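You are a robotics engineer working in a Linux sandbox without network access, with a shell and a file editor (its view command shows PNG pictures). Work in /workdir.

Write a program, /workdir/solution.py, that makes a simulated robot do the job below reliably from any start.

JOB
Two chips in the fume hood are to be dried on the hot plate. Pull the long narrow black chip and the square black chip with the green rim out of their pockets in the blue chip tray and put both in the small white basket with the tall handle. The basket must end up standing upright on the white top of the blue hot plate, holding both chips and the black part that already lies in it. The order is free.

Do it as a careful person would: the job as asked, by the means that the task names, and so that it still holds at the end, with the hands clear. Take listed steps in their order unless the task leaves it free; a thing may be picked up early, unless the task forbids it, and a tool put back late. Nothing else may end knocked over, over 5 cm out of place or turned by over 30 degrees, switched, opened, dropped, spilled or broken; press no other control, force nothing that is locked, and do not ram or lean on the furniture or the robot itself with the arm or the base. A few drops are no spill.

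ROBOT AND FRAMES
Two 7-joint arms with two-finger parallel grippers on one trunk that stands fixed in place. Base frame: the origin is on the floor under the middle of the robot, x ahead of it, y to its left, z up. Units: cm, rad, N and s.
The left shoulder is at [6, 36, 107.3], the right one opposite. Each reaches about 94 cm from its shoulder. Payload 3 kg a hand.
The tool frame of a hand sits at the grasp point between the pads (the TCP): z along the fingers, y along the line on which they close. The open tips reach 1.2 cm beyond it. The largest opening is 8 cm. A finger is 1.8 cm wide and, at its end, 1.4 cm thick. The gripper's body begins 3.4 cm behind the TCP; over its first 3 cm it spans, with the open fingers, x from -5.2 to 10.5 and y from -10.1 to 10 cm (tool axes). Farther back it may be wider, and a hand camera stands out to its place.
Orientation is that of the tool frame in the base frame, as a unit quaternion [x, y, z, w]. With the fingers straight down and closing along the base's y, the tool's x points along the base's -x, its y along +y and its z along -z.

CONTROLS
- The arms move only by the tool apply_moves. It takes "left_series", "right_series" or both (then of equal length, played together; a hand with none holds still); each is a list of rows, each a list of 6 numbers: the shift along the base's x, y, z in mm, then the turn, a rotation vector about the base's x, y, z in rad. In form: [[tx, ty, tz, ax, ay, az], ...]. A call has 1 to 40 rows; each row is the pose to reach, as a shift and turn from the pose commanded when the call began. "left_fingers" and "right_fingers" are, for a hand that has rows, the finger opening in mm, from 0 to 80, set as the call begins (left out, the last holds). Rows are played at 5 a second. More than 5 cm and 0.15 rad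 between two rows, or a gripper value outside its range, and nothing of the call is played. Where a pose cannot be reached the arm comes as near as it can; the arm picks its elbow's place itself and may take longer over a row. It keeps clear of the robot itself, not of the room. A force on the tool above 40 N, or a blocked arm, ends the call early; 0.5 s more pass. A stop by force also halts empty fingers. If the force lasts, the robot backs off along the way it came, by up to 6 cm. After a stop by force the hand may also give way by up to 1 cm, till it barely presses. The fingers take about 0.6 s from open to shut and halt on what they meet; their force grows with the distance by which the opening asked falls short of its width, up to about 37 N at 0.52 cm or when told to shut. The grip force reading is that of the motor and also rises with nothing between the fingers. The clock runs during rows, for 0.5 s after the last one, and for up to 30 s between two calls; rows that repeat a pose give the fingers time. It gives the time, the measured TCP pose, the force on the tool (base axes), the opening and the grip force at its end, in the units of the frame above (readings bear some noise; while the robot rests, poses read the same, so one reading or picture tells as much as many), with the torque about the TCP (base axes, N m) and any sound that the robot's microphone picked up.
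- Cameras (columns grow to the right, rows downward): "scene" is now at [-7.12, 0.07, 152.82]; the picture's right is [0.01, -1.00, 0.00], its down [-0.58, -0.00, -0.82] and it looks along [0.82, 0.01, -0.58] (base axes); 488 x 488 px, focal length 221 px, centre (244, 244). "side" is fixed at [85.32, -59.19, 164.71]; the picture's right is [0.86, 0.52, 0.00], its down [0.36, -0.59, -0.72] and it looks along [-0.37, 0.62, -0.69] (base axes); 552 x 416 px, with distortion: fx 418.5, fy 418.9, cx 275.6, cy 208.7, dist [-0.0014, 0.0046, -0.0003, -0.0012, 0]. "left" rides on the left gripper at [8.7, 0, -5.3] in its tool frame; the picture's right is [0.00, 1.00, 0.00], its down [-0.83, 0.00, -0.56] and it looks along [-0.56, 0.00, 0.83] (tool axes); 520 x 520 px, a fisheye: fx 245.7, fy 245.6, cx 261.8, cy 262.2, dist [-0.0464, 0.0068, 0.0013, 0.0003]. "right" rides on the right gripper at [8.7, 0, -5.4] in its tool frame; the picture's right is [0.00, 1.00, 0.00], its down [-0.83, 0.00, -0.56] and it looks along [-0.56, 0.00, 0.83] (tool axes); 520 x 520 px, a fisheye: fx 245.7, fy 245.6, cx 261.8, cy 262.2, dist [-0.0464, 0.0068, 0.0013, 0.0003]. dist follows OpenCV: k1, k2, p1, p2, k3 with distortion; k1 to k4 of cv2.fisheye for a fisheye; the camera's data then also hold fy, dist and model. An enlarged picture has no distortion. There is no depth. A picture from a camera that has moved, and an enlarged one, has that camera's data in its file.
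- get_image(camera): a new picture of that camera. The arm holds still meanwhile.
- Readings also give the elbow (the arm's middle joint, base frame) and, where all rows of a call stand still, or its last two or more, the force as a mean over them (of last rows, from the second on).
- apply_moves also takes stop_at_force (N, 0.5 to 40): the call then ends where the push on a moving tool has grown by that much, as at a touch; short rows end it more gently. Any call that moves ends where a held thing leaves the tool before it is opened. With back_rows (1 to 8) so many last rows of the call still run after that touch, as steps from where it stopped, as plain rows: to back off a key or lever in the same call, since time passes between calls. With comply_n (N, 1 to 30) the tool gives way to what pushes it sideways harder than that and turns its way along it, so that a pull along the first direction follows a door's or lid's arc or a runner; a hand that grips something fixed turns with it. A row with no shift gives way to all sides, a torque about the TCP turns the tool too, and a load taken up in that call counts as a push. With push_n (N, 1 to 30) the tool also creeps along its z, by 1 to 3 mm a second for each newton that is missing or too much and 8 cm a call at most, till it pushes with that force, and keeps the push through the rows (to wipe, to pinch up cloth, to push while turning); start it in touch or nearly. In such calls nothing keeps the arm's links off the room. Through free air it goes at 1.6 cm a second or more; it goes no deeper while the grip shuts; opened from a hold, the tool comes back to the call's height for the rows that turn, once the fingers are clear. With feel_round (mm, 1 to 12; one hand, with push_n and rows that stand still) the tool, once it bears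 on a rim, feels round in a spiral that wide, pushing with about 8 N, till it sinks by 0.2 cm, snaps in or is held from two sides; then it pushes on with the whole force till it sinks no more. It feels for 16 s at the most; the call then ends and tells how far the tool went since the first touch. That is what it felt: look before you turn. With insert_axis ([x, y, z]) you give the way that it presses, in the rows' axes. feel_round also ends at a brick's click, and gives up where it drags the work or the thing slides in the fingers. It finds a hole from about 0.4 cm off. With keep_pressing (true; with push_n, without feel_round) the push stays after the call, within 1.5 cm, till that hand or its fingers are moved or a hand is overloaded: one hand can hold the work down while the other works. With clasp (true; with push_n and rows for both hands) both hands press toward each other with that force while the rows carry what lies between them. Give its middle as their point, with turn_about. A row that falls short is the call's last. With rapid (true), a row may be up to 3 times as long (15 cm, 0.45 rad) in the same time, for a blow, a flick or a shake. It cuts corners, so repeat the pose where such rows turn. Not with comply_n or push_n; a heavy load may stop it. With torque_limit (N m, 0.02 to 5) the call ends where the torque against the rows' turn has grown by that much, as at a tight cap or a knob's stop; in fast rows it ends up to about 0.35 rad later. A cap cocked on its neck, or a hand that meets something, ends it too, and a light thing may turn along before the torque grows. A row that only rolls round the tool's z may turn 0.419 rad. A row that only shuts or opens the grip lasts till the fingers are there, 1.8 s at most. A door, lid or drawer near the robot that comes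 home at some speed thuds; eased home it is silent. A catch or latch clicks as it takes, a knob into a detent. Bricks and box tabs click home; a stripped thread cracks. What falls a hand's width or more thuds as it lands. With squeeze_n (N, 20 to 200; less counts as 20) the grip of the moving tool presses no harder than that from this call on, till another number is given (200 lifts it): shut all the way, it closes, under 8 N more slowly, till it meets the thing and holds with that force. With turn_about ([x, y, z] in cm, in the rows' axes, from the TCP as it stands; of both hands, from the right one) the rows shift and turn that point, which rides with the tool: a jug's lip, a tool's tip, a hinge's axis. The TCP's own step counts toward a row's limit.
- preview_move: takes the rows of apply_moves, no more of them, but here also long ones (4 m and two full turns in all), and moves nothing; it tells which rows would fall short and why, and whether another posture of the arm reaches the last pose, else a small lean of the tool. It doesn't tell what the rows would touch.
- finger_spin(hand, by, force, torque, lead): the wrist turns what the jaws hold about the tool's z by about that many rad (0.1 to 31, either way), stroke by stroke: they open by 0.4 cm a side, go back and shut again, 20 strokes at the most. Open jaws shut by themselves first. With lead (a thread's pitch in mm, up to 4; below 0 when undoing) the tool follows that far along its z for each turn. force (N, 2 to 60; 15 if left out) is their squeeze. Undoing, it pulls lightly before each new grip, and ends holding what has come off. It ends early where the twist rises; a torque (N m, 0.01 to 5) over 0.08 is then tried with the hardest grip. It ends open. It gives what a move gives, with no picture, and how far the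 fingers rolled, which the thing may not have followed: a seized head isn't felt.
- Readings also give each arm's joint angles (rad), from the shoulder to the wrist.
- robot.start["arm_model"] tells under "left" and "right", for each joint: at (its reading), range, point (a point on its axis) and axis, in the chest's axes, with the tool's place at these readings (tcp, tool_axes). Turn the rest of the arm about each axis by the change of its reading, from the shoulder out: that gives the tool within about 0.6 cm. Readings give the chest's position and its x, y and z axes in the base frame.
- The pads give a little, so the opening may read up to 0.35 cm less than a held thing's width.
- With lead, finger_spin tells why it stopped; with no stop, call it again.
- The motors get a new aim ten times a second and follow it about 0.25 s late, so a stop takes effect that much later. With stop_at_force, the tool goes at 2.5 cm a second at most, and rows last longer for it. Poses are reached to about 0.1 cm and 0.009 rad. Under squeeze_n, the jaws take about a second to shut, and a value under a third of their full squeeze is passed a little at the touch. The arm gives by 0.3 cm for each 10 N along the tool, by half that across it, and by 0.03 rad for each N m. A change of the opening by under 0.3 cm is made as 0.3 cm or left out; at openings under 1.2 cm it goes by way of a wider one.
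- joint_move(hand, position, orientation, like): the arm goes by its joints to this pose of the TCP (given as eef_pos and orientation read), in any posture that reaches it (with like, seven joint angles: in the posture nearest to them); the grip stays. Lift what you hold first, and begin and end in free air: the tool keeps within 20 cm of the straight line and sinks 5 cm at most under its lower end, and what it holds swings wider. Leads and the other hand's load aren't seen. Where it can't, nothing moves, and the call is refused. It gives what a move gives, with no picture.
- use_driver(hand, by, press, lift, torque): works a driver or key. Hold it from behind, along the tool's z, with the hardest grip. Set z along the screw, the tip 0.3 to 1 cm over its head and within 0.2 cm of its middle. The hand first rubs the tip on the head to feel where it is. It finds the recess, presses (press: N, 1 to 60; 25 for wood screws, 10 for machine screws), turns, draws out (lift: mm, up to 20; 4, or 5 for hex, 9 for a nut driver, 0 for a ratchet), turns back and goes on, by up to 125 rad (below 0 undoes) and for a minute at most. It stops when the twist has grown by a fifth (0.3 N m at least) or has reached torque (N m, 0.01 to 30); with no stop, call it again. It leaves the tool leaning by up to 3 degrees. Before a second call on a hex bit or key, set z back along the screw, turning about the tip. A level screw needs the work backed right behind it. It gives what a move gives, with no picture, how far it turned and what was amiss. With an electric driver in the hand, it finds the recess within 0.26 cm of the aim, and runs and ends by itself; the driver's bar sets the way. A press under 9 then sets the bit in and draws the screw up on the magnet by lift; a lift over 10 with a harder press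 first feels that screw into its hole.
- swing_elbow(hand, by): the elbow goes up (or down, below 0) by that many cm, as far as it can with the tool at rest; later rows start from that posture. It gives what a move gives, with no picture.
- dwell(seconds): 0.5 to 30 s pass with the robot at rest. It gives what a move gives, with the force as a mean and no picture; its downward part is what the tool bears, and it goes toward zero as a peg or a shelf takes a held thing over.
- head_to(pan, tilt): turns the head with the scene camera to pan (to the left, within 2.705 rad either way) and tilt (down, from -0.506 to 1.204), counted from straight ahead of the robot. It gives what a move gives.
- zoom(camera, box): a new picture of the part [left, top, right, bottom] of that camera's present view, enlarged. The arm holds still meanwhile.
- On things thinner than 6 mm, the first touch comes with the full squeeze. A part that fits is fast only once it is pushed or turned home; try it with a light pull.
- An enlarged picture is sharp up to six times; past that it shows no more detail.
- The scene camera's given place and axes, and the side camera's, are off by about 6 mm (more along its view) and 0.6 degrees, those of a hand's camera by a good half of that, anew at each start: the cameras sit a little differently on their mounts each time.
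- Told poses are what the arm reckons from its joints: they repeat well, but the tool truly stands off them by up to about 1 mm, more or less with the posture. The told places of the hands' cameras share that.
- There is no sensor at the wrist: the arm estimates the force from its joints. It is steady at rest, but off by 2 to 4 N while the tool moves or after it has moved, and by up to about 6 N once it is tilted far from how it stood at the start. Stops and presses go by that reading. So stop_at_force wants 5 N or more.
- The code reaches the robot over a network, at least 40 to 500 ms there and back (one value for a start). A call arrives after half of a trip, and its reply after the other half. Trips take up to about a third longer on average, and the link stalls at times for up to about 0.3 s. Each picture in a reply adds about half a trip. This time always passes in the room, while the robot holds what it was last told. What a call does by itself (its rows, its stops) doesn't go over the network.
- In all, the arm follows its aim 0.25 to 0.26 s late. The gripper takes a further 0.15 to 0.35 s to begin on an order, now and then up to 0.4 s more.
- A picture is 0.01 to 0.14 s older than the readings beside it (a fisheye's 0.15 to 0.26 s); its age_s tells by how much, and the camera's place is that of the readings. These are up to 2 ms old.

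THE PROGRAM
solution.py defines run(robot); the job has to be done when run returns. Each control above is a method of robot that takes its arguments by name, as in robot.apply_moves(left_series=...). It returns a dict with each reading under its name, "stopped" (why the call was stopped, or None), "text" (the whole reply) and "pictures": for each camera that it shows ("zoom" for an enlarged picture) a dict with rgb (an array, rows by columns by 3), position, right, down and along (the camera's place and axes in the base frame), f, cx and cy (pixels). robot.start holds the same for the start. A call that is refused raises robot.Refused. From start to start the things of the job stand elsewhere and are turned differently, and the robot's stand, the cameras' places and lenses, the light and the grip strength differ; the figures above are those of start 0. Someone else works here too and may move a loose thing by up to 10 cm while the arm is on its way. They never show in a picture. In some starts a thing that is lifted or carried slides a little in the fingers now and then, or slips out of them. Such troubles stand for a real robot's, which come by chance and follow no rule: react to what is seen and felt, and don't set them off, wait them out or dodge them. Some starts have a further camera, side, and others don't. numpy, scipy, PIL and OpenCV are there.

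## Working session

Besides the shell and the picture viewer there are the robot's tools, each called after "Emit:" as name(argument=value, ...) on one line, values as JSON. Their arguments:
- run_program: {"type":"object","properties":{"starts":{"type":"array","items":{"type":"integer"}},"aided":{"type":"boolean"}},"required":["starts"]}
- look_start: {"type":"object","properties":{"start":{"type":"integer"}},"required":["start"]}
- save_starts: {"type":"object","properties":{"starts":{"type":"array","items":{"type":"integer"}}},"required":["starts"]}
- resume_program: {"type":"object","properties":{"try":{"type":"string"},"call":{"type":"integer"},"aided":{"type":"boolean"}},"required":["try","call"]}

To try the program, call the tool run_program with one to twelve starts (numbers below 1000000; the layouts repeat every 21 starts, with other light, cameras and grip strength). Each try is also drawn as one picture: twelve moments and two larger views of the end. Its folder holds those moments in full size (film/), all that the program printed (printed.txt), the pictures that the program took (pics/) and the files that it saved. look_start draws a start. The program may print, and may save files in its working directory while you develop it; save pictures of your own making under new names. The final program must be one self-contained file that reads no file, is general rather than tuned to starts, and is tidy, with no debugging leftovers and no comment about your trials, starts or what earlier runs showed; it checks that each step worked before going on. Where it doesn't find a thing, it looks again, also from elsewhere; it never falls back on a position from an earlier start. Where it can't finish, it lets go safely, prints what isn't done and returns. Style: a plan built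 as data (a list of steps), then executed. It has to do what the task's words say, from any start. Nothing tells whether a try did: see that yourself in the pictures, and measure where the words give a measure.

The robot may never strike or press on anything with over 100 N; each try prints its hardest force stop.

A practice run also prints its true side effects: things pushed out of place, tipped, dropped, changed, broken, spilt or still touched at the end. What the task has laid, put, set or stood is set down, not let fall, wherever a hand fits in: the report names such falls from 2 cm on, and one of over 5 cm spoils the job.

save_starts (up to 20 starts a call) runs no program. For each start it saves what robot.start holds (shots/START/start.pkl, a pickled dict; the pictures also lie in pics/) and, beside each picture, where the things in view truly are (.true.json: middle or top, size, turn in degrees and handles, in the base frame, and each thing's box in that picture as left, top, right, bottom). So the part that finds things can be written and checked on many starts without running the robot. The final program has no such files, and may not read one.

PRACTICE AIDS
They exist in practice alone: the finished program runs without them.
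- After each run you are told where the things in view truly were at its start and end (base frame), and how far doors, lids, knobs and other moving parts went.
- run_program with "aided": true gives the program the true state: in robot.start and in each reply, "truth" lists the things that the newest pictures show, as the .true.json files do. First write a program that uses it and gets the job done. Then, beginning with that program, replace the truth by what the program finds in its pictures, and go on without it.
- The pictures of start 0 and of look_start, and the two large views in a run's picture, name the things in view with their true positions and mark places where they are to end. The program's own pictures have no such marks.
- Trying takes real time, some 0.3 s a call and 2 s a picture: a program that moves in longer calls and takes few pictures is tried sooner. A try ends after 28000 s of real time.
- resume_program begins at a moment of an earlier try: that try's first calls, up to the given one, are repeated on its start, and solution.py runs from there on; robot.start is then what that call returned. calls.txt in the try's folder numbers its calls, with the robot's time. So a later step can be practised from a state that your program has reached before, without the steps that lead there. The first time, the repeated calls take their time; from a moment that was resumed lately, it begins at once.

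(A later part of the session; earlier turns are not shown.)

Emit:
run_program(starts=[5024,5012,228,5025,5026,5027,5033,5034,5036,5038], aided=true)

```text
start 5024: the program ran to its end; ended at 339 s after 188 calls; force stops 0; side effects: none; picture: runs/037_start5024/film.png
truly, at the start (base frame, cm): long chip middle [53.0, -7.4, 88.5], turned -90.0 degrees; dipping basket middle [73.2, -37.0, 95.2], turned -145.0 degrees; ball grid chip middle [47.5, -16.0, 88.1], turned -90.0 degrees; blue hot plate top top [60.0, 17.0, 97.0], turned -90.0 degrees; second fume hood sash middle [42.7, -18.5, 177.8], slid to 55.0 (shut 0.0, open 55.0)
truly, at the end (base frame, cm): long chip middle [61.5, 16.8, 99.2], turned -5.0 degrees; dipping basket middle [60.3, 17.1, 104.7], turned 14.0 degrees; ball grid chip middle [59.1, 17.2, 99.6], turned -178.0 degrees; blue hot plate top top [60.0, 17.0, 97.0], turned -90.0 degrees; blue hot plate cord middle [44.0, 43.3, 89.6]; first fume hood water valve middle [34.8, 70.6, 127.0], turned to 0.0 degrees (shut 0.0, open 90.0); blue hot plate power switch middle [47.2, 24.4, 92.5], turned to -13.0 degrees (shut -13.0, open 13.0); second fume hood socket switch middle [34.0, 57.4, 152.5], turned to 13.0 degrees (shut -13.0, open 13.0)
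truly, parts that move: second fume hood sash slides from 0 (shut) to 550 (open) mm: 550 at the start, 550 to 550 on the way, 550 at the end; second fume hood socket switch turns from -13 (shut) to 13 (open) degrees: 13 at the start, 13 to 13 on the way, 13 at the end; first fume hood nitrogen valve turns from 0 (shut) to 90 (open) degrees: 0 at the start, 0 to 0 on the way, 0 at the end; first fume hood water valve turns from 0 (shut) to 90 (open) degrees: 0 at the start, 0 to 0 on the way, 0 at the end; blue hot plate power switch turns from -13 (shut) to 13 (open) degrees: -13 at the start, -13 to -13 on the way, -13 at the end; blue hot plate heat dial turns from 0 (shut) to 240 (open) degrees: 0 at the start, 0 to 0 on the way, 0 at the end; second fume hood right socket flap turns from 0 (shut) to 120 (open) degrees: 0 at the start, 0 to 0 on the way, 0 at the end; second fume hood nitrogen valve turns from 0 (shut) to 90 (open) degrees: 0 at the start, 0 to 0 on the way, 0 at the end
Done: the basket stands on the hot plate with both chips.

start 5012: the program ran to its end; ended at 476 s after 255 calls; force stops 0; side effects: none; picture: runs/037_start5012/film.png
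truly, at the start (base frame, cm): long chip middle [51.8, 8.0, 88.5], turned 72.0 degrees; dipping basket middle [73.5, -20.0, 95.2], turned 133.0 degrees; ball grid chip middle [47.5, -1.0, 88.1], turned -90.0 degrees; blue hot plate top top [60.0, 32.0, 97.0], turned -90.0 degrees; blue hot plate heat dial middle [46.7, 25.6, 92.2], turned to 0.0 degrees (shut 0.0, open 240.0)
truly, at the end (base frame, cm): long chip middle [59.7, 32.0, 99.2], turned 78.0 degrees; dipping basket middle [59.9, 31.9, 104.7], turned 76.0 degrees; ball grid chip middle [60.1, 31.7, 99.8], turned 55.0 degrees; blue hot plate top top [60.0, 32.0, 97.0], turned -90.0 degrees; blue hot plate power switch middle [47.2, 39.4, 92.5], turned to -13.0 degrees (shut -13.0, open 13.0); blue hot plate plug middle [34.8, 72.4, 103.0], turned -90.0 degrees; blue hot plate cord middle [44.0, 58.3, 89.6]; blue hot plate heat dial middle [46.7, 25.6, 92.2], turned to 0.0 degrees (shut 0.0, open 240.0); second fume hood right socket flap middle [34.5, -79.4, 103.0], turned to 0.0 degrees (shut 0.0, open 120.0); power module middle [60.0, 31.7, 98.1], turned 76.0 degrees; beaker middle [56.0, -52.0, 91.1], turned -60.0 degrees; blue hot plate middle [59.0, 32.0, 92.2], turned -90.0 degrees
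truly, parts that move: blue hot plate heat dial turns from 0 (shut) to 240 (open) degrees: 0 at the start, 0 to 0 on the way, 0 at the end; blue hot plate power switch turns from -13 (shut) to 13 (open) degrees: -13 at the start, -13 to -13 on the way, -13 at the end; second fume hood right socket flap turns from 0 (shut) to 120 (open) degrees: 0 at the start, 0 to 0 on the way, 0 at the end
Setback: what the right hand held has slipped out
Setback: the fingers do not hold the square chip
Done: the basket stands on the hot plate with both chips.

start 228: the program ran to its end; ended at 356 s after 236 calls; force stops 0; side effects: none; picture: runs/037_start228/film.png
truly, at the start (base frame, cm): long chip middle [50.3, -6.8, 88.6], turned -116.0 degrees; dipping basket middle [72.8, -19.0, 95.2], turned -32.0 degrees; ball grid chip middle [47.5, -11.0, 88.1], turned -90.0 degrees; blue hot plate top top [60.0, 22.0, 97.0], turned -90.0 degrees; blue hot plate heat dial middle [46.7, 15.6, 92.2], turned to 0.0 degrees (shut 0.0, open 240.0)
truly, at the end (base frame, cm): long chip middle [60.2, 21.8, 99.2], turned 153.0 degrees; dipping basket middle [60.0, 22.2, 104.7], turned -1.0 degrees; ball grid chip middle [58.9, 22.8, 99.8], turned -15.0 degrees; blue hot plate top top [60.0, 22.0, 97.0], turned -90.0 degrees; blue hot plate plug middle [34.8, 62.4, 103.0], turned -90.0 degrees; blue hot plate cord middle [44.0, 48.3, 89.6]; blue hot plate power switch middle [47.2, 29.4, 92.5], turned to -13.0 degrees (shut -13.0, open 13.0); blue hot plate heat dial middle [46.7, 15.6, 92.2], turned to 0.0 degrees (shut 0.0, open 240.0)
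truly, parts that move: blue hot plate heat dial turns from 0 (shut) to 240 (open) degrees: 0 at the start, 0 to 0 on the way, 0 at the end; blue hot plate power switch turns from -13 (shut) to 13 (open) degrees: -13 at the start, -13 to -13 on the way, -13 at the end; first fume hood nitrogen valve turns from 0 (shut) to 90 (open) degrees: 0 at the start, 0 to 0 on the way, 0 at the end
Setback: what the left hand held has slipped out
Setback: what the left hand held has slipped out
Done: the basket stands on the hot plate with both chips.

start 5025: the program ran to its end; ended at 339 s after 191 calls; force stops 0; side effects: none; picture: runs/037_start5025/film.png
truly, at the start (base frame, cm): long chip middle [51.4, -1.3, 88.5], turned -166.0 degrees; dipping basket middle [54.2, -22.3, 95.2], turned 8.0 degrees; ball grid chip middle [47.5, -11.0, 88.1], turned -90.0 degrees; blue hot plate top top [60.0, 22.0, 97.0], turned -90.0 degrees
truly, at the end (base frame, cm): long chip middle [60.5, 22.0, 99.2], turned 152.0 degrees; dipping basket middle [59.9, 21.8, 104.7], turned 14.0 degrees; ball grid chip middle [60.8, 22.2, 99.8], turned 8.0 degrees; blue hot plate top top [60.0, 22.0, 97.0], turned -90.0 degrees; blue hot plate plug middle [34.8, 62.4, 103.0], turned -90.0 degrees; blue hot plate cord middle [44.0, 48.3, 89.6]; blue hot plate power switch middle [47.2, 29.4, 92.5], turned to -13.0 degrees (shut -13.0, open 13.0); blue hot plate heat dial middle [46.7, 15.6, 92.2], turned to 0.0 degrees (shut 0.0, open 240.0)
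truly, parts that move: blue hot plate power switch turns from -13 (shut) to 13 (open) degrees: -13 at the start, -13 to -13 on the way, -13 at the end; blue hot plate heat dial turns from 0 (shut) to 240 (open) degrees: 0 at the start, 0 to 0 on the way, 0 at the end
Setback: what the right hand held has slipped out
Setback: the fingers do not hold the basket
Done: the basket stands on the hot plate with both chips.

start 5026: the program ran to its end; ended at 246 s after 156 calls; force stops 0; side effects: none; picture: runs/037_start5026/film.png
truly, at the start (base frame, cm): long chip middle [49.9, -2.4, 88.6], turned 39.0 degrees; dipping basket middle [82.4, -6.0, 95.2], turned 30.0 degrees; ball grid chip middle [47.5, -11.0, 88.1], turned -90.0 degrees; blue hot plate top top [60.0, 22.0, 97.0], turned -90.0 degrees; blue hot plate heat dial middle [46.7, 15.6, 92.2], turned to 0.0 degrees (shut 0.0, open 240.0)
truly, at the end (base frame, cm): long chip middle [58.7, 20.3, 99.2], turned 70.0 degrees; dipping basket middle [58.9, 21.1, 104.7], turned 91.0 degrees; ball grid chip middle [58.8, 20.5, 99.8], turned -110.0 degrees; blue hot plate top top [60.0, 22.0, 97.0], turned -90.0 degrees; blue hot plate plug middle [34.8, 62.4, 103.0], turned -90.0 degrees; blue hot plate cord middle [44.0, 48.3, 89.6]; blue hot plate power switch middle [47.2, 29.4, 92.5], turned to -13.0 degrees (shut -13.0, open 13.0); blue hot plate heat dial middle [46.7, 15.6, 92.2], turned to 0.0 degrees (shut 0.0, open 240.0)
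truly, parts that move: blue hot plate heat dial turns from 0 (shut) to 240 (open) degrees: 0 at the start, 0 to 0 on the way, 0 at the end; blue hot plate power switch turns from -13 (shut) to 13 (open) degrees: -13 at the start, -13 to -13 on the way, -13 at the end
Done: the basket stands on the hot plate with both chips.

start 5027: the program ran to its end; ended at 241 s after 153 calls; force stops 0; side effects: none; picture: runs/037_start5027/film.png
truly, at the start (base frame, cm): long chip middle [46.5, -11.5, 88.5], turned 31.0 degrees; dipping basket middle [74.3, -10.3, 95.2], turned -58.0 degrees; ball grid chip middle [47.5, -16.0, 88.1], turned -90.0 degrees; blue hot plate top top [60.0, 17.0, 97.0], turned -90.0 degrees; blue hot plate heat dial middle [46.7, 10.6, 92.2], turned to 0.0 degrees (shut 0.0, open 240.0); blue hot plate power switch middle [47.2, 24.4, 92.5], turned to -13.0 degrees (shut -13.0, open 13.0); blue hot plate middle [59.0, 17.0, 92.2], turned -90.0 degrees; chip tray middle [50.0, -11.0, 87.8], turned -90.0 degrees
truly, at the end (base frame, cm): long chip middle [59.9, 17.3, 99.2], turned -27.0 degrees; dipping basket middle [59.8, 17.5, 104.7], turned -28.0 degrees; ball grid chip middle [59.6, 17.7, 99.8], turned -28.0 degrees; blue hot plate top top [60.0, 17.0, 97.0], turned -90.0 degrees; blue hot plate plug middle [34.8, 57.4, 103.0], turned -90.0 degrees; blue hot plate cord middle [44.0, 43.3, 89.6]; blue hot plate power switch middle [47.2, 24.4, 92.5], turned to -13.0 degrees (shut -13.0, open 13.0)
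truly, parts that move: blue hot plate heat dial turns from 0 (shut) to 240 (open) degrees: 0 at the start, 0 to 0 on the way, 0 at the end; blue hot plate power switch turns from -13 (shut) to 13 (open) degrees: -13 at the start, -13 to -13 on the way, -13 at the end
Done: the basket stands on the hot plate with both chips.

start 5033: the program ran to its end; ended at 602 s after 278 calls; force stops 0; side effects: none; picture: runs/037_start5033/film.png
truly, at the start (base frame, cm): long chip middle [51.8, 8.0, 88.5], turned 72.0 degrees; dipping basket middle [73.5, -20.0, 95.2], turned 133.0 degrees; ball grid chip middle [47.5, -1.0, 88.1], turned -90.0 degrees; blue hot plate top top [60.0, 32.0, 97.0], turned -90.0 degrees; blue hot plate heat dial middle [46.7, 25.6, 92.2], turned to 0.0 degrees (shut 0.0, open 240.0)
truly, at the end (base frame, cm): long chip middle [60.0, 31.7, 99.2], turned 53.0 degrees; dipping basket middle [60.2, 32.3, 104.7], turned 74.0 degrees; ball grid chip middle [60.3, 32.4, 99.8], turned -39.0 degrees; blue hot plate top top [60.0, 32.0, 97.0], turned -90.0 degrees; blue hot plate power switch middle [47.2, 39.4, 92.5], turned to -13.0 degrees (shut -13.0, open 13.0); blue hot plate plug middle [34.8, 72.4, 103.0], turned -90.0 degrees; blue hot plate cord middle [44.0, 58.3, 89.6]; blue hot plate heat dial middle [46.7, 25.6, 92.2], turned to 0.0 degrees (shut 0.0, open 240.0); second fume hood right socket flap middle [34.5, -79.4, 103.0], turned to 0.0 degrees (shut 0.0, open 120.0); beaker middle [56.0, -52.0, 91.1], turned -60.0 degrees; power module middle [60.3, 32.1, 98.1], turned 75.0 degrees; blue hot plate middle [59.0, 32.0, 92.2], turned -90.0 degrees
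truly, parts that move: blue hot plate heat dial turns from 0 (shut) to 240 (open) degrees: 0 at the start, 0 to 0 on the way, 0 at the end; blue hot plate power switch turns from -13 (shut) to 13 (open) degrees: -13 at the start, -13 to -13 on the way, -13 at the end; second fume hood right socket flap turns from 0 (shut) to 120 (open) degrees: 0 at the start, 0 to 0 on the way, 0 at the end
Setback: what the right hand held has slipped out
Setback: the right arm finds no free way
Setback: what the right hand held has slipped out
Setback: the fingers do not hold the square chip
Setback: what the left hand held has slipped out
Done: the basket stands on the hot plate with both chips.

start 5034: the program ran to its end; ended at 417 s after 228 calls; force stops 0; side effects: none; picture: runs/037_start5034/film.png
truly, at the start (base frame, cm): long chip middle [50.9, -14.2, 88.6], turned -136.0 degrees; dipping basket middle [82.4, -25.2, 95.2], turned -168.0 degrees; ball grid chip middle [47.5, -21.0, 88.1], turned -90.0 degrees; blue hot plate top top [60.0, 12.0, 97.0], turned -90.0 degrees; chip tray middle [50.0, -16.0, 87.8], turned -90.0 degrees; blue hot plate heat dial middle [46.7, 5.6, 92.2], turned to 0.0 degrees (shut 0.0, open 240.0)
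truly, at the end (base frame, cm): long chip middle [58.4, 11.4, 99.2], turned -156.0 degrees; dipping basket middle [59.7, 11.8, 104.7], turned 11.0 degrees; ball grid chip middle [59.8, 12.0, 99.8], turned 122.0 degrees; blue hot plate top top [60.0, 12.0, 97.0], turned -90.0 degrees; blue hot plate plug middle [34.8, 52.4, 103.0], turned -90.0 degrees; blue hot plate cord middle [44.0, 38.3, 89.6]; blue hot plate power switch middle [47.2, 19.4, 92.5], turned to -13.0 degrees (shut -13.0, open 13.0)
truly, parts that move: blue hot plate heat dial turns from 0 (shut) to 240 (open) degrees: 0 at the start, 0 to 0 on the way, 0 at the end; first fume hood nitrogen valve turns from 0 (shut) to 90 (open) degrees: 0 at the start, 0 to 0 on the way, 0 at the end; first fume hood water valve turns from 0 (shut) to 90 (open) degrees: 0 at the start, 0 to 0 on the way, 0 at the end; blue hot plate power switch turns from -13 (shut) to 13 (open) degrees: -13 at the start, -13 to -13 on the way, -13 at the end
Done: the basket stands on the hot plate with both chips.

start 5036: the program ran to its end; ended at 279 s after 157 calls; force stops 0; side effects: none; picture: runs/037_start5036/film.png
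truly, at the start (base frame, cm): long chip middle [54.2, -9.8, 88.5], turned 82.0 degrees; dipping basket middle [69.4, -18.6, 95.2], turned 23.0 degrees; ball grid chip middle [47.5, -16.0, 88.1], turned -90.0 degrees; blue hot plate top top [60.0, 17.0, 97.0], turned -90.0 degrees; chip tray middle [50.0, -11.0, 87.8], turned -90.0 degrees; second fume hood sash middle [42.7, -18.5, 177.8], slid to 55.0 (shut 0.0, open 55.0)
truly, at the end (base frame, cm): long chip middle [58.6, 16.7, 99.2], turned -178.0 degrees; dipping basket middle [59.3, 16.8, 104.7], turned 23.0 degrees; ball grid chip middle [58.9, 16.6, 99.8], turned -90.0 degrees; blue hot plate top top [60.0, 17.0, 97.0], turned -90.0 degrees; blue hot plate plug middle [34.8, 57.4, 103.0], turned -90.0 degrees; blue hot plate cord middle [44.0, 43.3, 89.6]; blue hot plate power switch middle [47.2, 24.4, 92.5], turned to -13.0 degrees (shut -13.0, open 13.0)
truly, parts that move: second fume hood sash slides from 0 (shut) to 550 (open) mm: 550 at the start, 550 to 550 on the way, 550 at the end; first fume hood nitrogen valve turns from 0 (shut) to 90 (open) degrees: 0 at the start, 0 to 0 on the way, 0 at the end; blue hot plate power switch turns from -13 (shut) to 13 (open) degrees: -13 at the start, -13 to -13 on the way, -13 at the end; blue hot plate heat dial turns from 0 (shut) to 240 (open) degrees: 0 at the start, 0 to 0 on the way, 0 at the end
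Done: the basket stands on the hot plate with both chips.

start 5038: the program ran to its end; ended at 266 s after 156 calls; force stops 0; side effects: none; picture: runs/037_start5038/film.png
truly, at the start (base frame, cm): long chip middle [51.9, -9.5, 88.5], turned -46.0 degrees; dipping basket middle [55.5, -35.3, 95.2], turned -135.0 degrees; ball grid chip middle [47.5, -16.0, 88.1], turned -90.0 degrees; blue hot plate top top [60.0, 17.0, 97.0], turned -90.0 degrees; second fume hood sash middle [42.7, -18.5, 177.8], slid to 55.0 (shut 0.0, open 55.0)
truly, at the end (base frame, cm): long chip middle [60.2, 17.0, 99.2], turned -41.0 degrees; dipping basket middle [60.5, 16.8, 104.7], turned -78.0 degrees; ball grid chip middle [60.1, 17.1, 99.8], turned -39.0 degrees; blue hot plate top top [60.0, 17.0, 97.0], turned -90.0 degrees; blue hot plate plug middle [34.8, 57.4, 103.0], turned -90.0 degrees; blue hot plate cord middle [44.0, 43.3, 89.6]; blue hot plate power switch middle [47.2, 24.4, 92.5], turned to -13.0 degrees (shut -13.0, open 13.0)
truly, parts that move: second fume hood sash slides from 0 (shut) to 550 (open) mm: 550 at the start, 550 to 550 on the way, 550 at the end; first fume hood nitrogen valve turns from 0 (shut) to 90 (open) degrees: 0 at the start, 0 to 0 on the way, 0 at the end; blue hot plate power switch turns from -13 (shut) to 13 (open) degrees: -13 at the start, -13 to -13 on the way, -13 at the end; blue hot plate heat dial turns from 0 (shut) to 240 (open) degrees: 0 at the start, 0 to 0 on the way, 0 at the end; first fume hood water valve turns from 0 (shut) to 90 (open) degrees: 0 at the start, 0 to 0 on the way, 0 at the end; second fume hood socket switch turns from -13 (shut) to 13 (open) degrees: 13 at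 the start, 13 to 13 on the way, 13 at the end
Done: the basket stands on the hot plate with both chips.
```

```bash
cd /workdir; ls runs | tail -30; grep -h -E "leant|REFUSED|stopped" runs/037_*/dev.log | head -40; wc -l src/*.py
```

```text
031_start5008
031_start5009
031_start5010
031_start5011
032_start5009
033_start5009
034_start5009
035_start5009
035_start5012
035_start5013
035_start5014
035_start5015
035_start5016
035_start5017
035_start5018
035_start5019
035_start5020
035_start5024
035_start5028
036_start5012
037_start228
037_start5012
037_start5024
037_start5025
037_start5026
037_start5027
037_start5033
037_start5034
037_start5036
037_start5038
  51 apply l t=69.0 [50.65, -6.16, 90.79] F [-1.2, 0.7, -1.2] w 0.85 g 0.0  stopped in row 6 (left hand): the held thing left the tool; the commanded pose is now the measured one 
  128 apply l t=184.8 [50.34, -11.0, 99.54] F [-1.6, 0.1, -0.4] w 1.46 g 0.0  stopped in row 4 (left hand): the held thing left the tool; the commanded pose is now the measured one 
  134 apply r t=248.9 [44.65, -1.02, 94.22] F [0.2, 0.7, -0.3] w 2.83 g 0.0  stopped in row 4 (right hand): the held thing left the tool; the commanded pose is now the measured one 
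  132 apply r t=214.7 [58.67, -8.74, 105.4] F [-0.7, -1.6, -0.2] w 0.0 g 25.6  stopped in row 8 (right hand): the held thing left the tool; the commanded pose is now the measured one 
  84 apply r t=175.7 [51.9, 7.89, 94.07] F [-2.5, 0.4, 0.4] w 0.0 g 0.1  stopped in row 4 (right hand): the held thing left the tool; the commanded pose is now the measured one 
  147 apply r t=327.4 [47.35, -1.12, 90.28] F [0.2, 0.5, -0.9] w 2.65 g 0.0  stopped in row 5 (right hand): the held thing left the tool; the commanded pose is now the measured one 
  237 apply l t=508.7 [72.0, 0.06, 105.42] F [-0.2, -0.7, 0.8] w 0.0 g 18.6  stopped in row 8 (left hand): the held thing left the tool; the commanded pose is now the measured one 
  51 apply r t=94.0 [66.75, -10.34, 102.42] F [-1.8, 0.4, 2.2] w 0.75 g 34.4 {'stop_at_force': 8} stopped in row 8 (right hand): the force on the tool changed by as much as was asked; the commanded pose now lies on the row's line, as far along as the tool got 
  109 src/a_head.py
  183 src/b_arm.py
  152 src/c_motion.py
  186 src/d_vision.py
  105 src/e_scene.py
  234 src/f_plan.py
  161 src/g_eyes.py
  322 src/h_job.py
 1452 total
```

```bash
cd /workdir; cat src/a_head.py src/b_arm.py src/c_motion.py
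```

```text
"""Put the two chips into the dipping basket and stand the basket on the hot plate.

The basket is first stood where a hand can reach into it past its handle, then the
chips are laid in, and then it is carried onto the plate.  The head camera finds the
things, and a hand's camera measures each of them again just before it is touched.

Lengths are in cm and angles in degrees.  A thing's stand is (x, y, z, yaw), with z at
its underside; the basket's yaw points at its handle.  A hand's pose is (x, y, z,
heading, tilt): with tilt 0 the fingers point straight down and close across the
heading, and a tilt swings their tips towards the heading.
"""
import itertools
from collections import Counter
from contextlib import suppress
from dataclasses import dataclass, field, replace
from typing import Callable

import cv2
import numpy as np
from scipy import ndimage, optimize
from scipy.spatial.transform import Rotation

HANDS = ("left", "right")
BASKET, SQUARE, LONG, PLATE, TRAY = "basket", "square chip", "long chip", "hot plate", "tray"

BENCH_Z = 87.5
BENCH_SIZE = (76.0, 139.0)
PLATE_Z = 97.0
SASH_Z = 142.0
POCKET_Z = BENCH_Z + 0.4
RIB_Z = BENCH_Z + 0.7
LEVELS = {BASKET: BENCH_Z, SQUARE: POCKET_Z, LONG: POCKET_Z}
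RIM_HEIGHT = 3.0
TAB = np.array([3.25, 0.0, 13.9])      # where the basket's handle is gripped
TIP = 1.23                             # the finger tips lie this far beyond the TCP
PAD_CORNER = (0.87, 0.0, TIP)          # the lowest point of a tilted finger, in tool axes
CAMERA = (8.7, 0.0, -5.3)              # a hand's camera, in tool axes

UP = np.array([0.0, 0.0, 1.0])
FINGERS_DOWN = np.diag([-1.0, 1.0, -1.0])


class Setback(Exception):
    """A step went wrong in a way that calls for a new look and a new attempt."""


class Refusal(Setback):
    """The robot did not take a call, and nothing moved."""


# ---------------------------------------------------------------- geometry

def turn(axis, angle):
    """Rotation matrices about unit axes (..., 3) by angles (...) in rad."""
    axis, angle = np.asarray(axis, float), np.asarray(angle, float)[..., None, None]
    cross = np.cross(np.eye(3), axis[..., None, :])
    return np.eye(3) + np.sin(angle) * cross + (1 - np.cos(angle)) * cross @ cross


def yawed(degrees):
    return turn(UP, np.radians(degrees))


def wrap(degrees, period=360.0):
    return (degrees + period / 2) % period - period / 2


def apart(a, b):
    """The distance of two points or stands, seen from above."""
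    return float(np.hypot(a[0] - b[0], a[1] - b[1]))


def placed(stands, points):
    """Points (m, 3) of a thing in the base frame, for stands (..., 4)."""
    stands = np.asarray(stands, float)
    return stands[..., None, :3] + np.asarray(points, float) @ yawed(-stands[..., 3])


def corners(low, high):
    return np.array(list(itertools.product(*zip(low, high))), float)


def tool_axes(pose):
    pose = np.asarray(pose, float)
    return yawed(pose[..., 3]) @ turn([0, -1, 0], np.radians(pose[..., 4])) @ FINGERS_DOWN


def make_pose(point, heading, tilt=0.0, tool_point=(0, 0, 0)):
    """The pose that brings tool_point (tool axes) to point."""
    pose = np.array([*point[:3], heading, tilt], float)
    pose[:3] -= tool_axes(pose) @ np.asarray(tool_point, float)
    return pose


def shifted(pose, up=0.0, back=0.0, ahead=0.0):
    """The pose raised, drawn back along the fingers, and moved along its heading."""
    heading, tilt = np.radians(pose[3:])
    ahead, up = ahead - back * np.sin(tilt), up + back * np.cos(tilt)
    return pose + np.array([ahead * np.cos(heading), ahead * np.sin(heading), up, 0, 0])


def at_height(pose, z):
    return shifted(pose, up=z - pose[2])


def box_distance(points, low, high):
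    """Signed distance of points (..., 3) from an axis-aligned box."""
    over = np.maximum(np.subtract(low, points), np.subtract(points, high))
    return np.linalg.norm(np.maximum(over, 0), axis=-1) + np.minimum(over.max(-1), 0)

# ---------------------------------------------------------------- the arm as a model

# Balls (x, y, z, radius) in tool axes that cover the hand, its cameras and the wrist.
HAND_BALLS = np.array(
    [(0, y, -5.2, 2.1) for y in np.linspace(-8.4, 8.4, 9)]
    + [(0, y, -8.6, 2.6) for y in np.linspace(-8.0, 8.0, 7)]
    + [(-3.9, 0, -5.5, 1.9), (-3.9, 0, -7.4, 1.9), (4.0, 0, -8.6, 1.2), (6.3, 0, -7.6, 1.2),
       (9.1, 0, -6.5, 2.2), (0, 6.5, -13, 2.6), (0, -6.5, -13, 2.6)]
    + [(0, 0, z, 4.6) for z in (-14, -18, -22, -25.5)]
    + [(0, y, z, 1.1) for y in (-3.2, 3.2) for z in (0.1, -2.0)])


class ArmModel:
    """Kinematics for many postures at once; follows rows as the controller does."""

    def __init__(self, hand, reading):
        model = reading["arm_model"][hand]
        chest = np.array(reading["chest position"], float)
        self.side = 1.0 if hand == "left" else -1.0
        self.at, self.range = np.array(model["at"]), np.array(model["range"])
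        self.points = np.array(model["point"]) + chest
        self.axes = np.array(model["axis"])
        self.axes /= np.linalg.norm(self.axes, axis=1, keepdims=True)
        self.tcp = np.array(model["tcp"]) + chest
        self.tool = Rotation.from_matrix(np.array(model["tool_axes"]).T).as_matrix()
        self.shoulder = self.points[0]

    def forward(self, joints):
        """Joint points and axes, TCP and tool axes for joints (n, 7)."""
        turns = turn(self.axes, joints - self.at)
        rotation, shift = np.tile(np.eye(3), (len(joints), 1, 1)), np.zeros((len(joints), 3))
        points, axes = [], []
        for i, (point, axis) in enumerate(zip(self.points, self.axes)):
            points.append(rotation @ point + shift)
            axes.append(rotation @ axis)
            rotation = rotation @ turns[:, i]
            shift = points[-1] - rotation @ point
        return np.stack(points, 1), np.stack(axes, 1), rotation @ self.tcp + shift, rotation @ self.tool

    def solve(self, joints, poses, rounds=3):
        """Least-motion steps towards poses; gives the joints and the miss (cm)."""
        wanted = tool_axes(poses)
        for _ in range(rounds):
            points, axes, tcp, tool = self.forward(joints)
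            twist = np.cross(tool, wanted, axis=1).sum(2) / 2
            error = np.hstack([(poses[:, :3] - tcp) / 100, twist])
            jacobian = np.concatenate([np.cross(axes, tcp[:, None] - points) / 100, axes], 2)
            square = jacobian.transpose(0, 2, 1) @ jacobian + 2e-5 * np.eye(6)
            step = (jacobian @ np.linalg.solve(square, error[..., None]))[..., 0]
            joints = joints + step * (0.35 / np.maximum(np.abs(step).max(1, keepdims=True), 0.35))
        return joints, 100 * np.linalg.norm(error, axis=1)

    def balls(self, joints):
        """Centres (n, m, 3) and radii (m) of balls that cover the arm and the hand."""
        points, axes, tcp, tool = self.forward(joints)
        elbow, wrist = points[:, 3], points[:, 4]
        forearm, bulge = -self.side * axes[:, 4], -self.side * axes[:, 5]
        arm = [(points[:, 2], 6.5), (elbow + 5 * axes[:, 3], 6.5), (elbow - 5 * axes[:, 3], 6.5)]
        arm += [(wrist - back * forearm, 6.0) for back in range(0, 33, 4)]
        arm += [(wrist - back * forearm + out * bulge, 5.2) for back, out in ((0, 7.5), (6, 7), (12, 5), (18, 3))]
        hand = tcp[:, None] + HAND_BALLS[:, :3] @ tool.transpose(0, 2, 1)
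        centres = np.concatenate([np.stack([c for c, _ in arm], 1), hand], 1)
        return centres, np.concatenate([[r for _, r in arm], HAND_BALLS[:, 3]])

    def margins(self, joints, obstacles):
        """The room that postures leave to the joints' limits and to each obstacle: 1 is ample, 0 too little."""
        centres, radii = self.balls(joints)
        to_limits = np.minimum(joints - self.range[:, 0], self.range[:, 1] - joints).min(1)
        ease = (np.minimum(to_limits, joints[:, 3] - 0.6) - 0.08) / 0.25
        return np.minimum(np.stack([ease] + [box.clearance(centres, radii) for box in obstacles], 1), 1)

    def guesses(self, poses):
        """Rough postures (n, 6, 7) for poses (n, 5), with the elbow swung in and out."""
        bearing = -self.side * np.arctan2(poses[:, 1] - self.shoulder[1], poses[:, 0] - self.shoulder[0])
        roll = bearing + self.side * np.radians(wrap(poses[:, 3]))
        swing = np.linspace(-0.7, 1.3, 6)
        columns = (bearing[:, None] - 0.8 * swing, 0.3 + 0.3 * np.abs(swing), swing, 1.8, -0.4 * swing, 0.9,
                   roll[:, None])
        return np.stack(np.broadcast_arrays(*columns), -1)

    def follow(self, joints, paths, obstacles):
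        """The margins of paths (n, k, 5) driven from joints; obstacles[i] holds for leg i."""
        joints, margin = np.array(joints, float), np.ones(len(paths))
        for leg, boxes in enumerate(obstacles):
            start, way = paths[:, leg], paths[:, leg + 1] - paths[:, leg]
            counts = np.maximum(np.abs(way[:, :3]).max(1) / 3, np.abs(way[:, 3:]).max(1) / 10).astype(int) + 1
            for i in range(1, counts.max() + 1):
                on = np.flatnonzero((margin > 0) & (counts >= i))
                if len(on):
                    joints[on], miss = self.solve(joints[on], start[on] + way[on] * i / counts[on, None])
                    room = np.where(miss < 0.5, self.margins(joints[on], boxes).min(1), -1)
                    margin[on] = np.minimum(margin[on], room)
        return margin

    def enter(self, paths, obstacles):
        """For each path, the best posture to begin it in, and its margin from there."""
        firsts, which = np.unique(paths[:, 0], axis=0, return_inverse=True)
        guesses = self.guesses(firsts)
        count = guesses.shape[1]
        joints, miss = self.solve(guesses.reshape(-1, 7), np.repeat(firsts, count, 0), 12)
        margin = np.where(miss < 0.1, self.margins(joints, obstacles[0]).min(1), -1)
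        margin = margin.reshape(-1, count)[which.ravel()]
        joints = joints.reshape(-1, count, 7)[which.ravel()]
        path, guess = np.nonzero(margin > 0)
        if len(path):
            driven = self.follow(joints[path, guess], paths[path], obstacles)
            margin[path, guess] = np.minimum(margin[path, guess], driven)
        best = (margin - 0.02 * np.abs(np.arange(count) - 2)).argmax(1)
        return joints[np.arange(len(paths)), best], margin[np.arange(len(paths)), best]

    def passage(self, start, goal, obstacles, random, detour):
        """A free way by the joints, as postures at short intervals, or None.  The best of many random
        arches, wide ones for a detour, is bent away from the obstacles.  Near its ends it may be as
        tight as they are."""
        coarse, fine = (np.maximum(1 - np.abs(np.linspace(0, 5, n)[:, None] - np.arange(6)), 0) for n in (41, 161))
        arches = np.sin(np.pi * np.outer(np.linspace(0, 1, 6), (1, 2))) * (1, 0.5)
        lacking = np.maximum(0.3 - self.margins(np.array([start, goal]), obstacles), 0)

        def tightness(postures):
            margins = self.margins(postures.reshape(-1, 7), obstacles).reshape(len(postures), len(coarse), -1)
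            return (np.maximum(0.8 - margins - coarse[:, [0, -1]] @ lacking, 0) ** 2).sum(2)

        def cost(inner):
            way = np.vstack([start, inner.reshape(-1, 7), goal])
            nudged, hops = tightness(coarse @ way + 0.004 * np.eye(8, 7)[:, None]), np.diff(way, axis=0)
            slope = ((nudged[:7] - nudged[7]) @ coarse).T / 0.004
            return nudged[7].sum() + (hops ** 2).sum(), (slope[1:-1] - 2 * np.diff(hops, axis=0)).ravel()

        best, widest = None, 0.0
        for spread in (0.3, 0.3, 0.4, 0.5, 0.5, 0.7, 0.7):
            bends = spread * np.linspace(1.0 * detour, 1.5, 150)[:, None, None] * random.normal(size=(150, 2, 7))
            ways = np.linspace(start, goal, 6) + arches @ bends
            way = ways[(tightness(coarse @ ways).sum(1) + (np.diff(ways, axis=1) ** 2).sum((1, 2))).argmin()]
            bent = optimize.minimize(cost, way[1:-1].ravel(), jac=True, method="L-BFGS-B", options={"maxfun": 80})
            way[1:-1].flat = bent.x
            margin = (self.margins(fine @ way, obstacles) + fine[:, [0, -1]] @ lacking).min()
            if margin > widest:
                best, widest = way, margin
            if widest > 0.38 - spread / 3:
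                break
        if best is None:
            return None
        return [posture for a, b in itertools.pairwise(best)
                for posture in np.linspace(a, b, int(np.abs(b - a).max() / 0.8) + 2)[1:]]


class Obstacle:
    """Something to be missed by least cm, and better by ample cm."""
    least, ample = 0.0, 2.0

    def distance(self, points):
        raise NotImplementedError

    def clearance(self, centres, radii):
        return ((self.distance(centres) - radii).min(1) - self.least) / (self.ample - self.least)


@dataclass
class Box(Obstacle):
    low: tuple
    high: tuple
    least: float = 1.0
    ample: float = 4.0
    stand: tuple = (0.0, 0.0, 0.0, 0.0)

    def distance(self, points):
        return box_distance((points - self.stand[:3]) @ yawed(self.stand[3]), self.low, self.high)


class Clutter(Obstacle):
    """Things as tall as glassware on the marked cells of a grid on the bench."""

    def __init__(self, marked, origin, step):
        self.origin, self.step, self.top = np.array(origin[:2]), step, BENCH_Z + 14
        self.gaps = ndimage.distance_transform_edt(~marked) * step if marked.any() else np.full(marked.shape, 99.0)

    def distance(self, points):
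        cells = (points[..., :2] - self.origin) / self.step
        nearest = np.clip(cells, 0, np.array(self.gaps.shape) - 1)
        beyond = np.linalg.norm(cells - nearest, axis=-1) * self.step
        level = np.hypot(ndimage.map_coordinates(self.gaps, np.moveaxis(nearest, -1, 0), order=1), beyond)
        return np.hypot(level, np.maximum(points[..., 2] - self.top, 0))


# ---------------------------------------------------------------- moving an arm

class Link:
    """The robot, with its newest readings."""

    def __init__(self, robot):
        self.robot, self.reading = robot, dict(robot.start)

    def call(self, control, **arguments):
        try:
            reply = getattr(self.robot, control)(**arguments)
        except self.robot.Refused as refusal:
            raise Refusal(f"{control} was refused: {refusal}") from refusal
        self.reading.update(reply)
        return reply


class Arm:
    """One arm.  Each move is reckoned from the measured pose, so no error adds up."""

    def __init__(self, link, hand):
        self.link, self.hand = link, hand
        self.model = ArmModel(hand, link.reading)
        self.random = np.random.default_rng(0)
        self.heading = 0.0
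        self.give = 0.0             # how far the commanded pose lies below a hand that bears down
        self.trail = [self.pose]    # the poses reached since the fingers were last shut
        self.rest_pose = np.array([22, 42 * self.model.side, 114, 0, 0])
        self.rest_joints = self.model.solve(np.array([[0, -1, 0, 2.7, 0, 1.8, 0.0]]), self.rest_pose[None], 20)[0][0]

    def read(self, name):
        return np.array(self.link.reading[f"{self.hand}_{name}"], float)

    @property
    def axes(self):
        return Rotation.from_quat(self.read("orientation")).as_matrix()

    @property
    def pose(self):
        _, across, along = self.axes.T
        heading = self.heading + wrap(np.degrees(np.arctan2(-across[0], across[1])) - self.heading)
        tilt = np.degrees(np.arctan2(along @ yawed(heading)[:, 0], -along[2]))
        return np.array([*self.read("eef_pos"), heading, tilt])

    @property
    def opening(self):
        return float(self.read("gripper_width"))

    @property
    def holding(self):
        return self.opening > 0.5 and self.read("grasp_force") > 8

    @property
    def resting(self):
        return np.linalg.norm(self.pose[:3] - self.rest_pose[:3]) < 1.5

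    def play(self, rows, opening=None, **options):
        """Plays rows; gives why they were stopped, or None."""
        options[f"{self.hand}_series"] = np.asarray(rows, float).tolist()
        if opening is not None:
            options[f"{self.hand}_fingers"] = 10.0 * opening
        should_hold = self.holding and opening is None
        stopped = self.link.call("apply_moves", **options)["stopped"]
        if stopped:
            self.give = 0.0
        if should_hold and not self.holding:
            raise Setback(f"what the {self.hand} hand held has slipped out")
        return stopped

    def glide(self, goal, stride, **options):
        """Goes straight towards a pose; gives why it was stopped, or None."""
        start = shifted(self.pose, up=-self.give)
        way = goal - start
        count = int(max(np.linalg.norm(way[:3]) / stride, np.abs(way[3:]).sum() / min(2.5 * stride + 1, 7))) + 1
        poses = np.linspace(start, goal, count + 1)[1:]
        for part in np.array_split(poses, max(count // 39, int(np.abs(way[3:]).sum() // 120)) + 1):
            turns = Rotation.from_matrix(tool_axes(part) @ self.axes.T).as_rotvec()
            rows = np.hstack([10 * (part[:, :3] - self.read("eef_pos") + self.give * UP), turns])
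            self.give = 0.0
            stopped = self.play([*rows, rows[-1]], **options)
            self.heading = part[-1, 3]
            if stopped:
                return stopped
        return None

    def move(self, goal, stride=2.5, **options):
        stopped = self.glide(goal, stride, **options)
        miss = self.pose - goal
        if stopped or np.linalg.norm(miss[:3]) > 0.8 or np.abs(miss[3:]).max() > 4:
            raise Setback(f"the {self.hand} hand did not get through: {stopped or 'it fell short'}")
        self.trail.append(goal)

    def touch_down(self, low, beyond, press=0.0):
        """Sinks to a pose, and further by beyond at most, till the hand lags behind its aim.
        It then bears down by press cm of the arm's give.  Tells whether it touched."""
        self.glide(shifted(low, up=0.6), 0.5, stop_at_force=8)
        start, sunk = self.pose[2], 0.0
        while start - sunk > low[2] - beyond:
            if self.play(np.outer([0.5, 1, 1], [0, 0, -2, 0, 0, 0])):
                return True
            sunk += 0.2
            lag = sunk - (start - self.pose[2])
            if lag > 0.11:
                self.give = max(press, 0)
                self.play(np.outer([0.5, 1, 1], [0, 0, 10 * (lag - press), 0, 0, 0]))
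                return True
        return False

    def open(self, opening):
        self.play(np.zeros((3, 6)), opening)

    def grip(self, force):
        self.play(np.zeros((6, 6)), 0.0, squeeze_n=force)
        self.trail = [self.pose]

    def put_back(self):
        """Takes what the hand holds back the way it came and sets it down."""
        origin, *way = self.trail
        for pose in reversed(way):
            self.glide(pose, 1.5)
        if way:
            self.touch_down(origin, 0.5)
        self.open(min(self.opening + 1, 8))

    def hop_along(self, way, pose):
        """Goes by the joints through postures, of which the last has the given pose."""
        _, _, positions, axes = self.model.forward(np.array(way))
        positions[-1], axes[-1] = pose[:3], tool_axes(pose)
        for posture, position, orientation in zip(way, positions, Rotation.from_matrix(axes).as_quat()):
            stopped = self.link.call("joint_move", hand=self.hand, position=position.tolist(),
                                     orientation=orientation.tolist(), like=posture.tolist())["stopped"]
            if stopped:
                raise Setback(f"the {self.hand} arm was stopped on its way: {stopped}")
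        self.heading = pose[3]

    def travel(self, joints, pose, obstacles):
        """Goes round the obstacles to a pose in the given posture, by a detour if a hop is refused."""
        for detour in (False, True, True, True):
            way = self.model.passage(self.read("joint angles"), joints, obstacles, self.random, detour)
            if way is not None:
                with suppress(Refusal):
                    return self.hop_along(way, pose)
        raise Setback(f"the {self.hand} arm finds no free way")

    def back_out(self):
        """Draws the hand straight back from the hood and on to its rest."""
        pose = self.pose
        pose[:2] = self.rest_pose[0] + 2, pose[1] + 0.3 * (self.rest_pose[1] - pose[1])
        self.glide(pose, 3)
        self.glide(self.rest_pose, 3.5)
```

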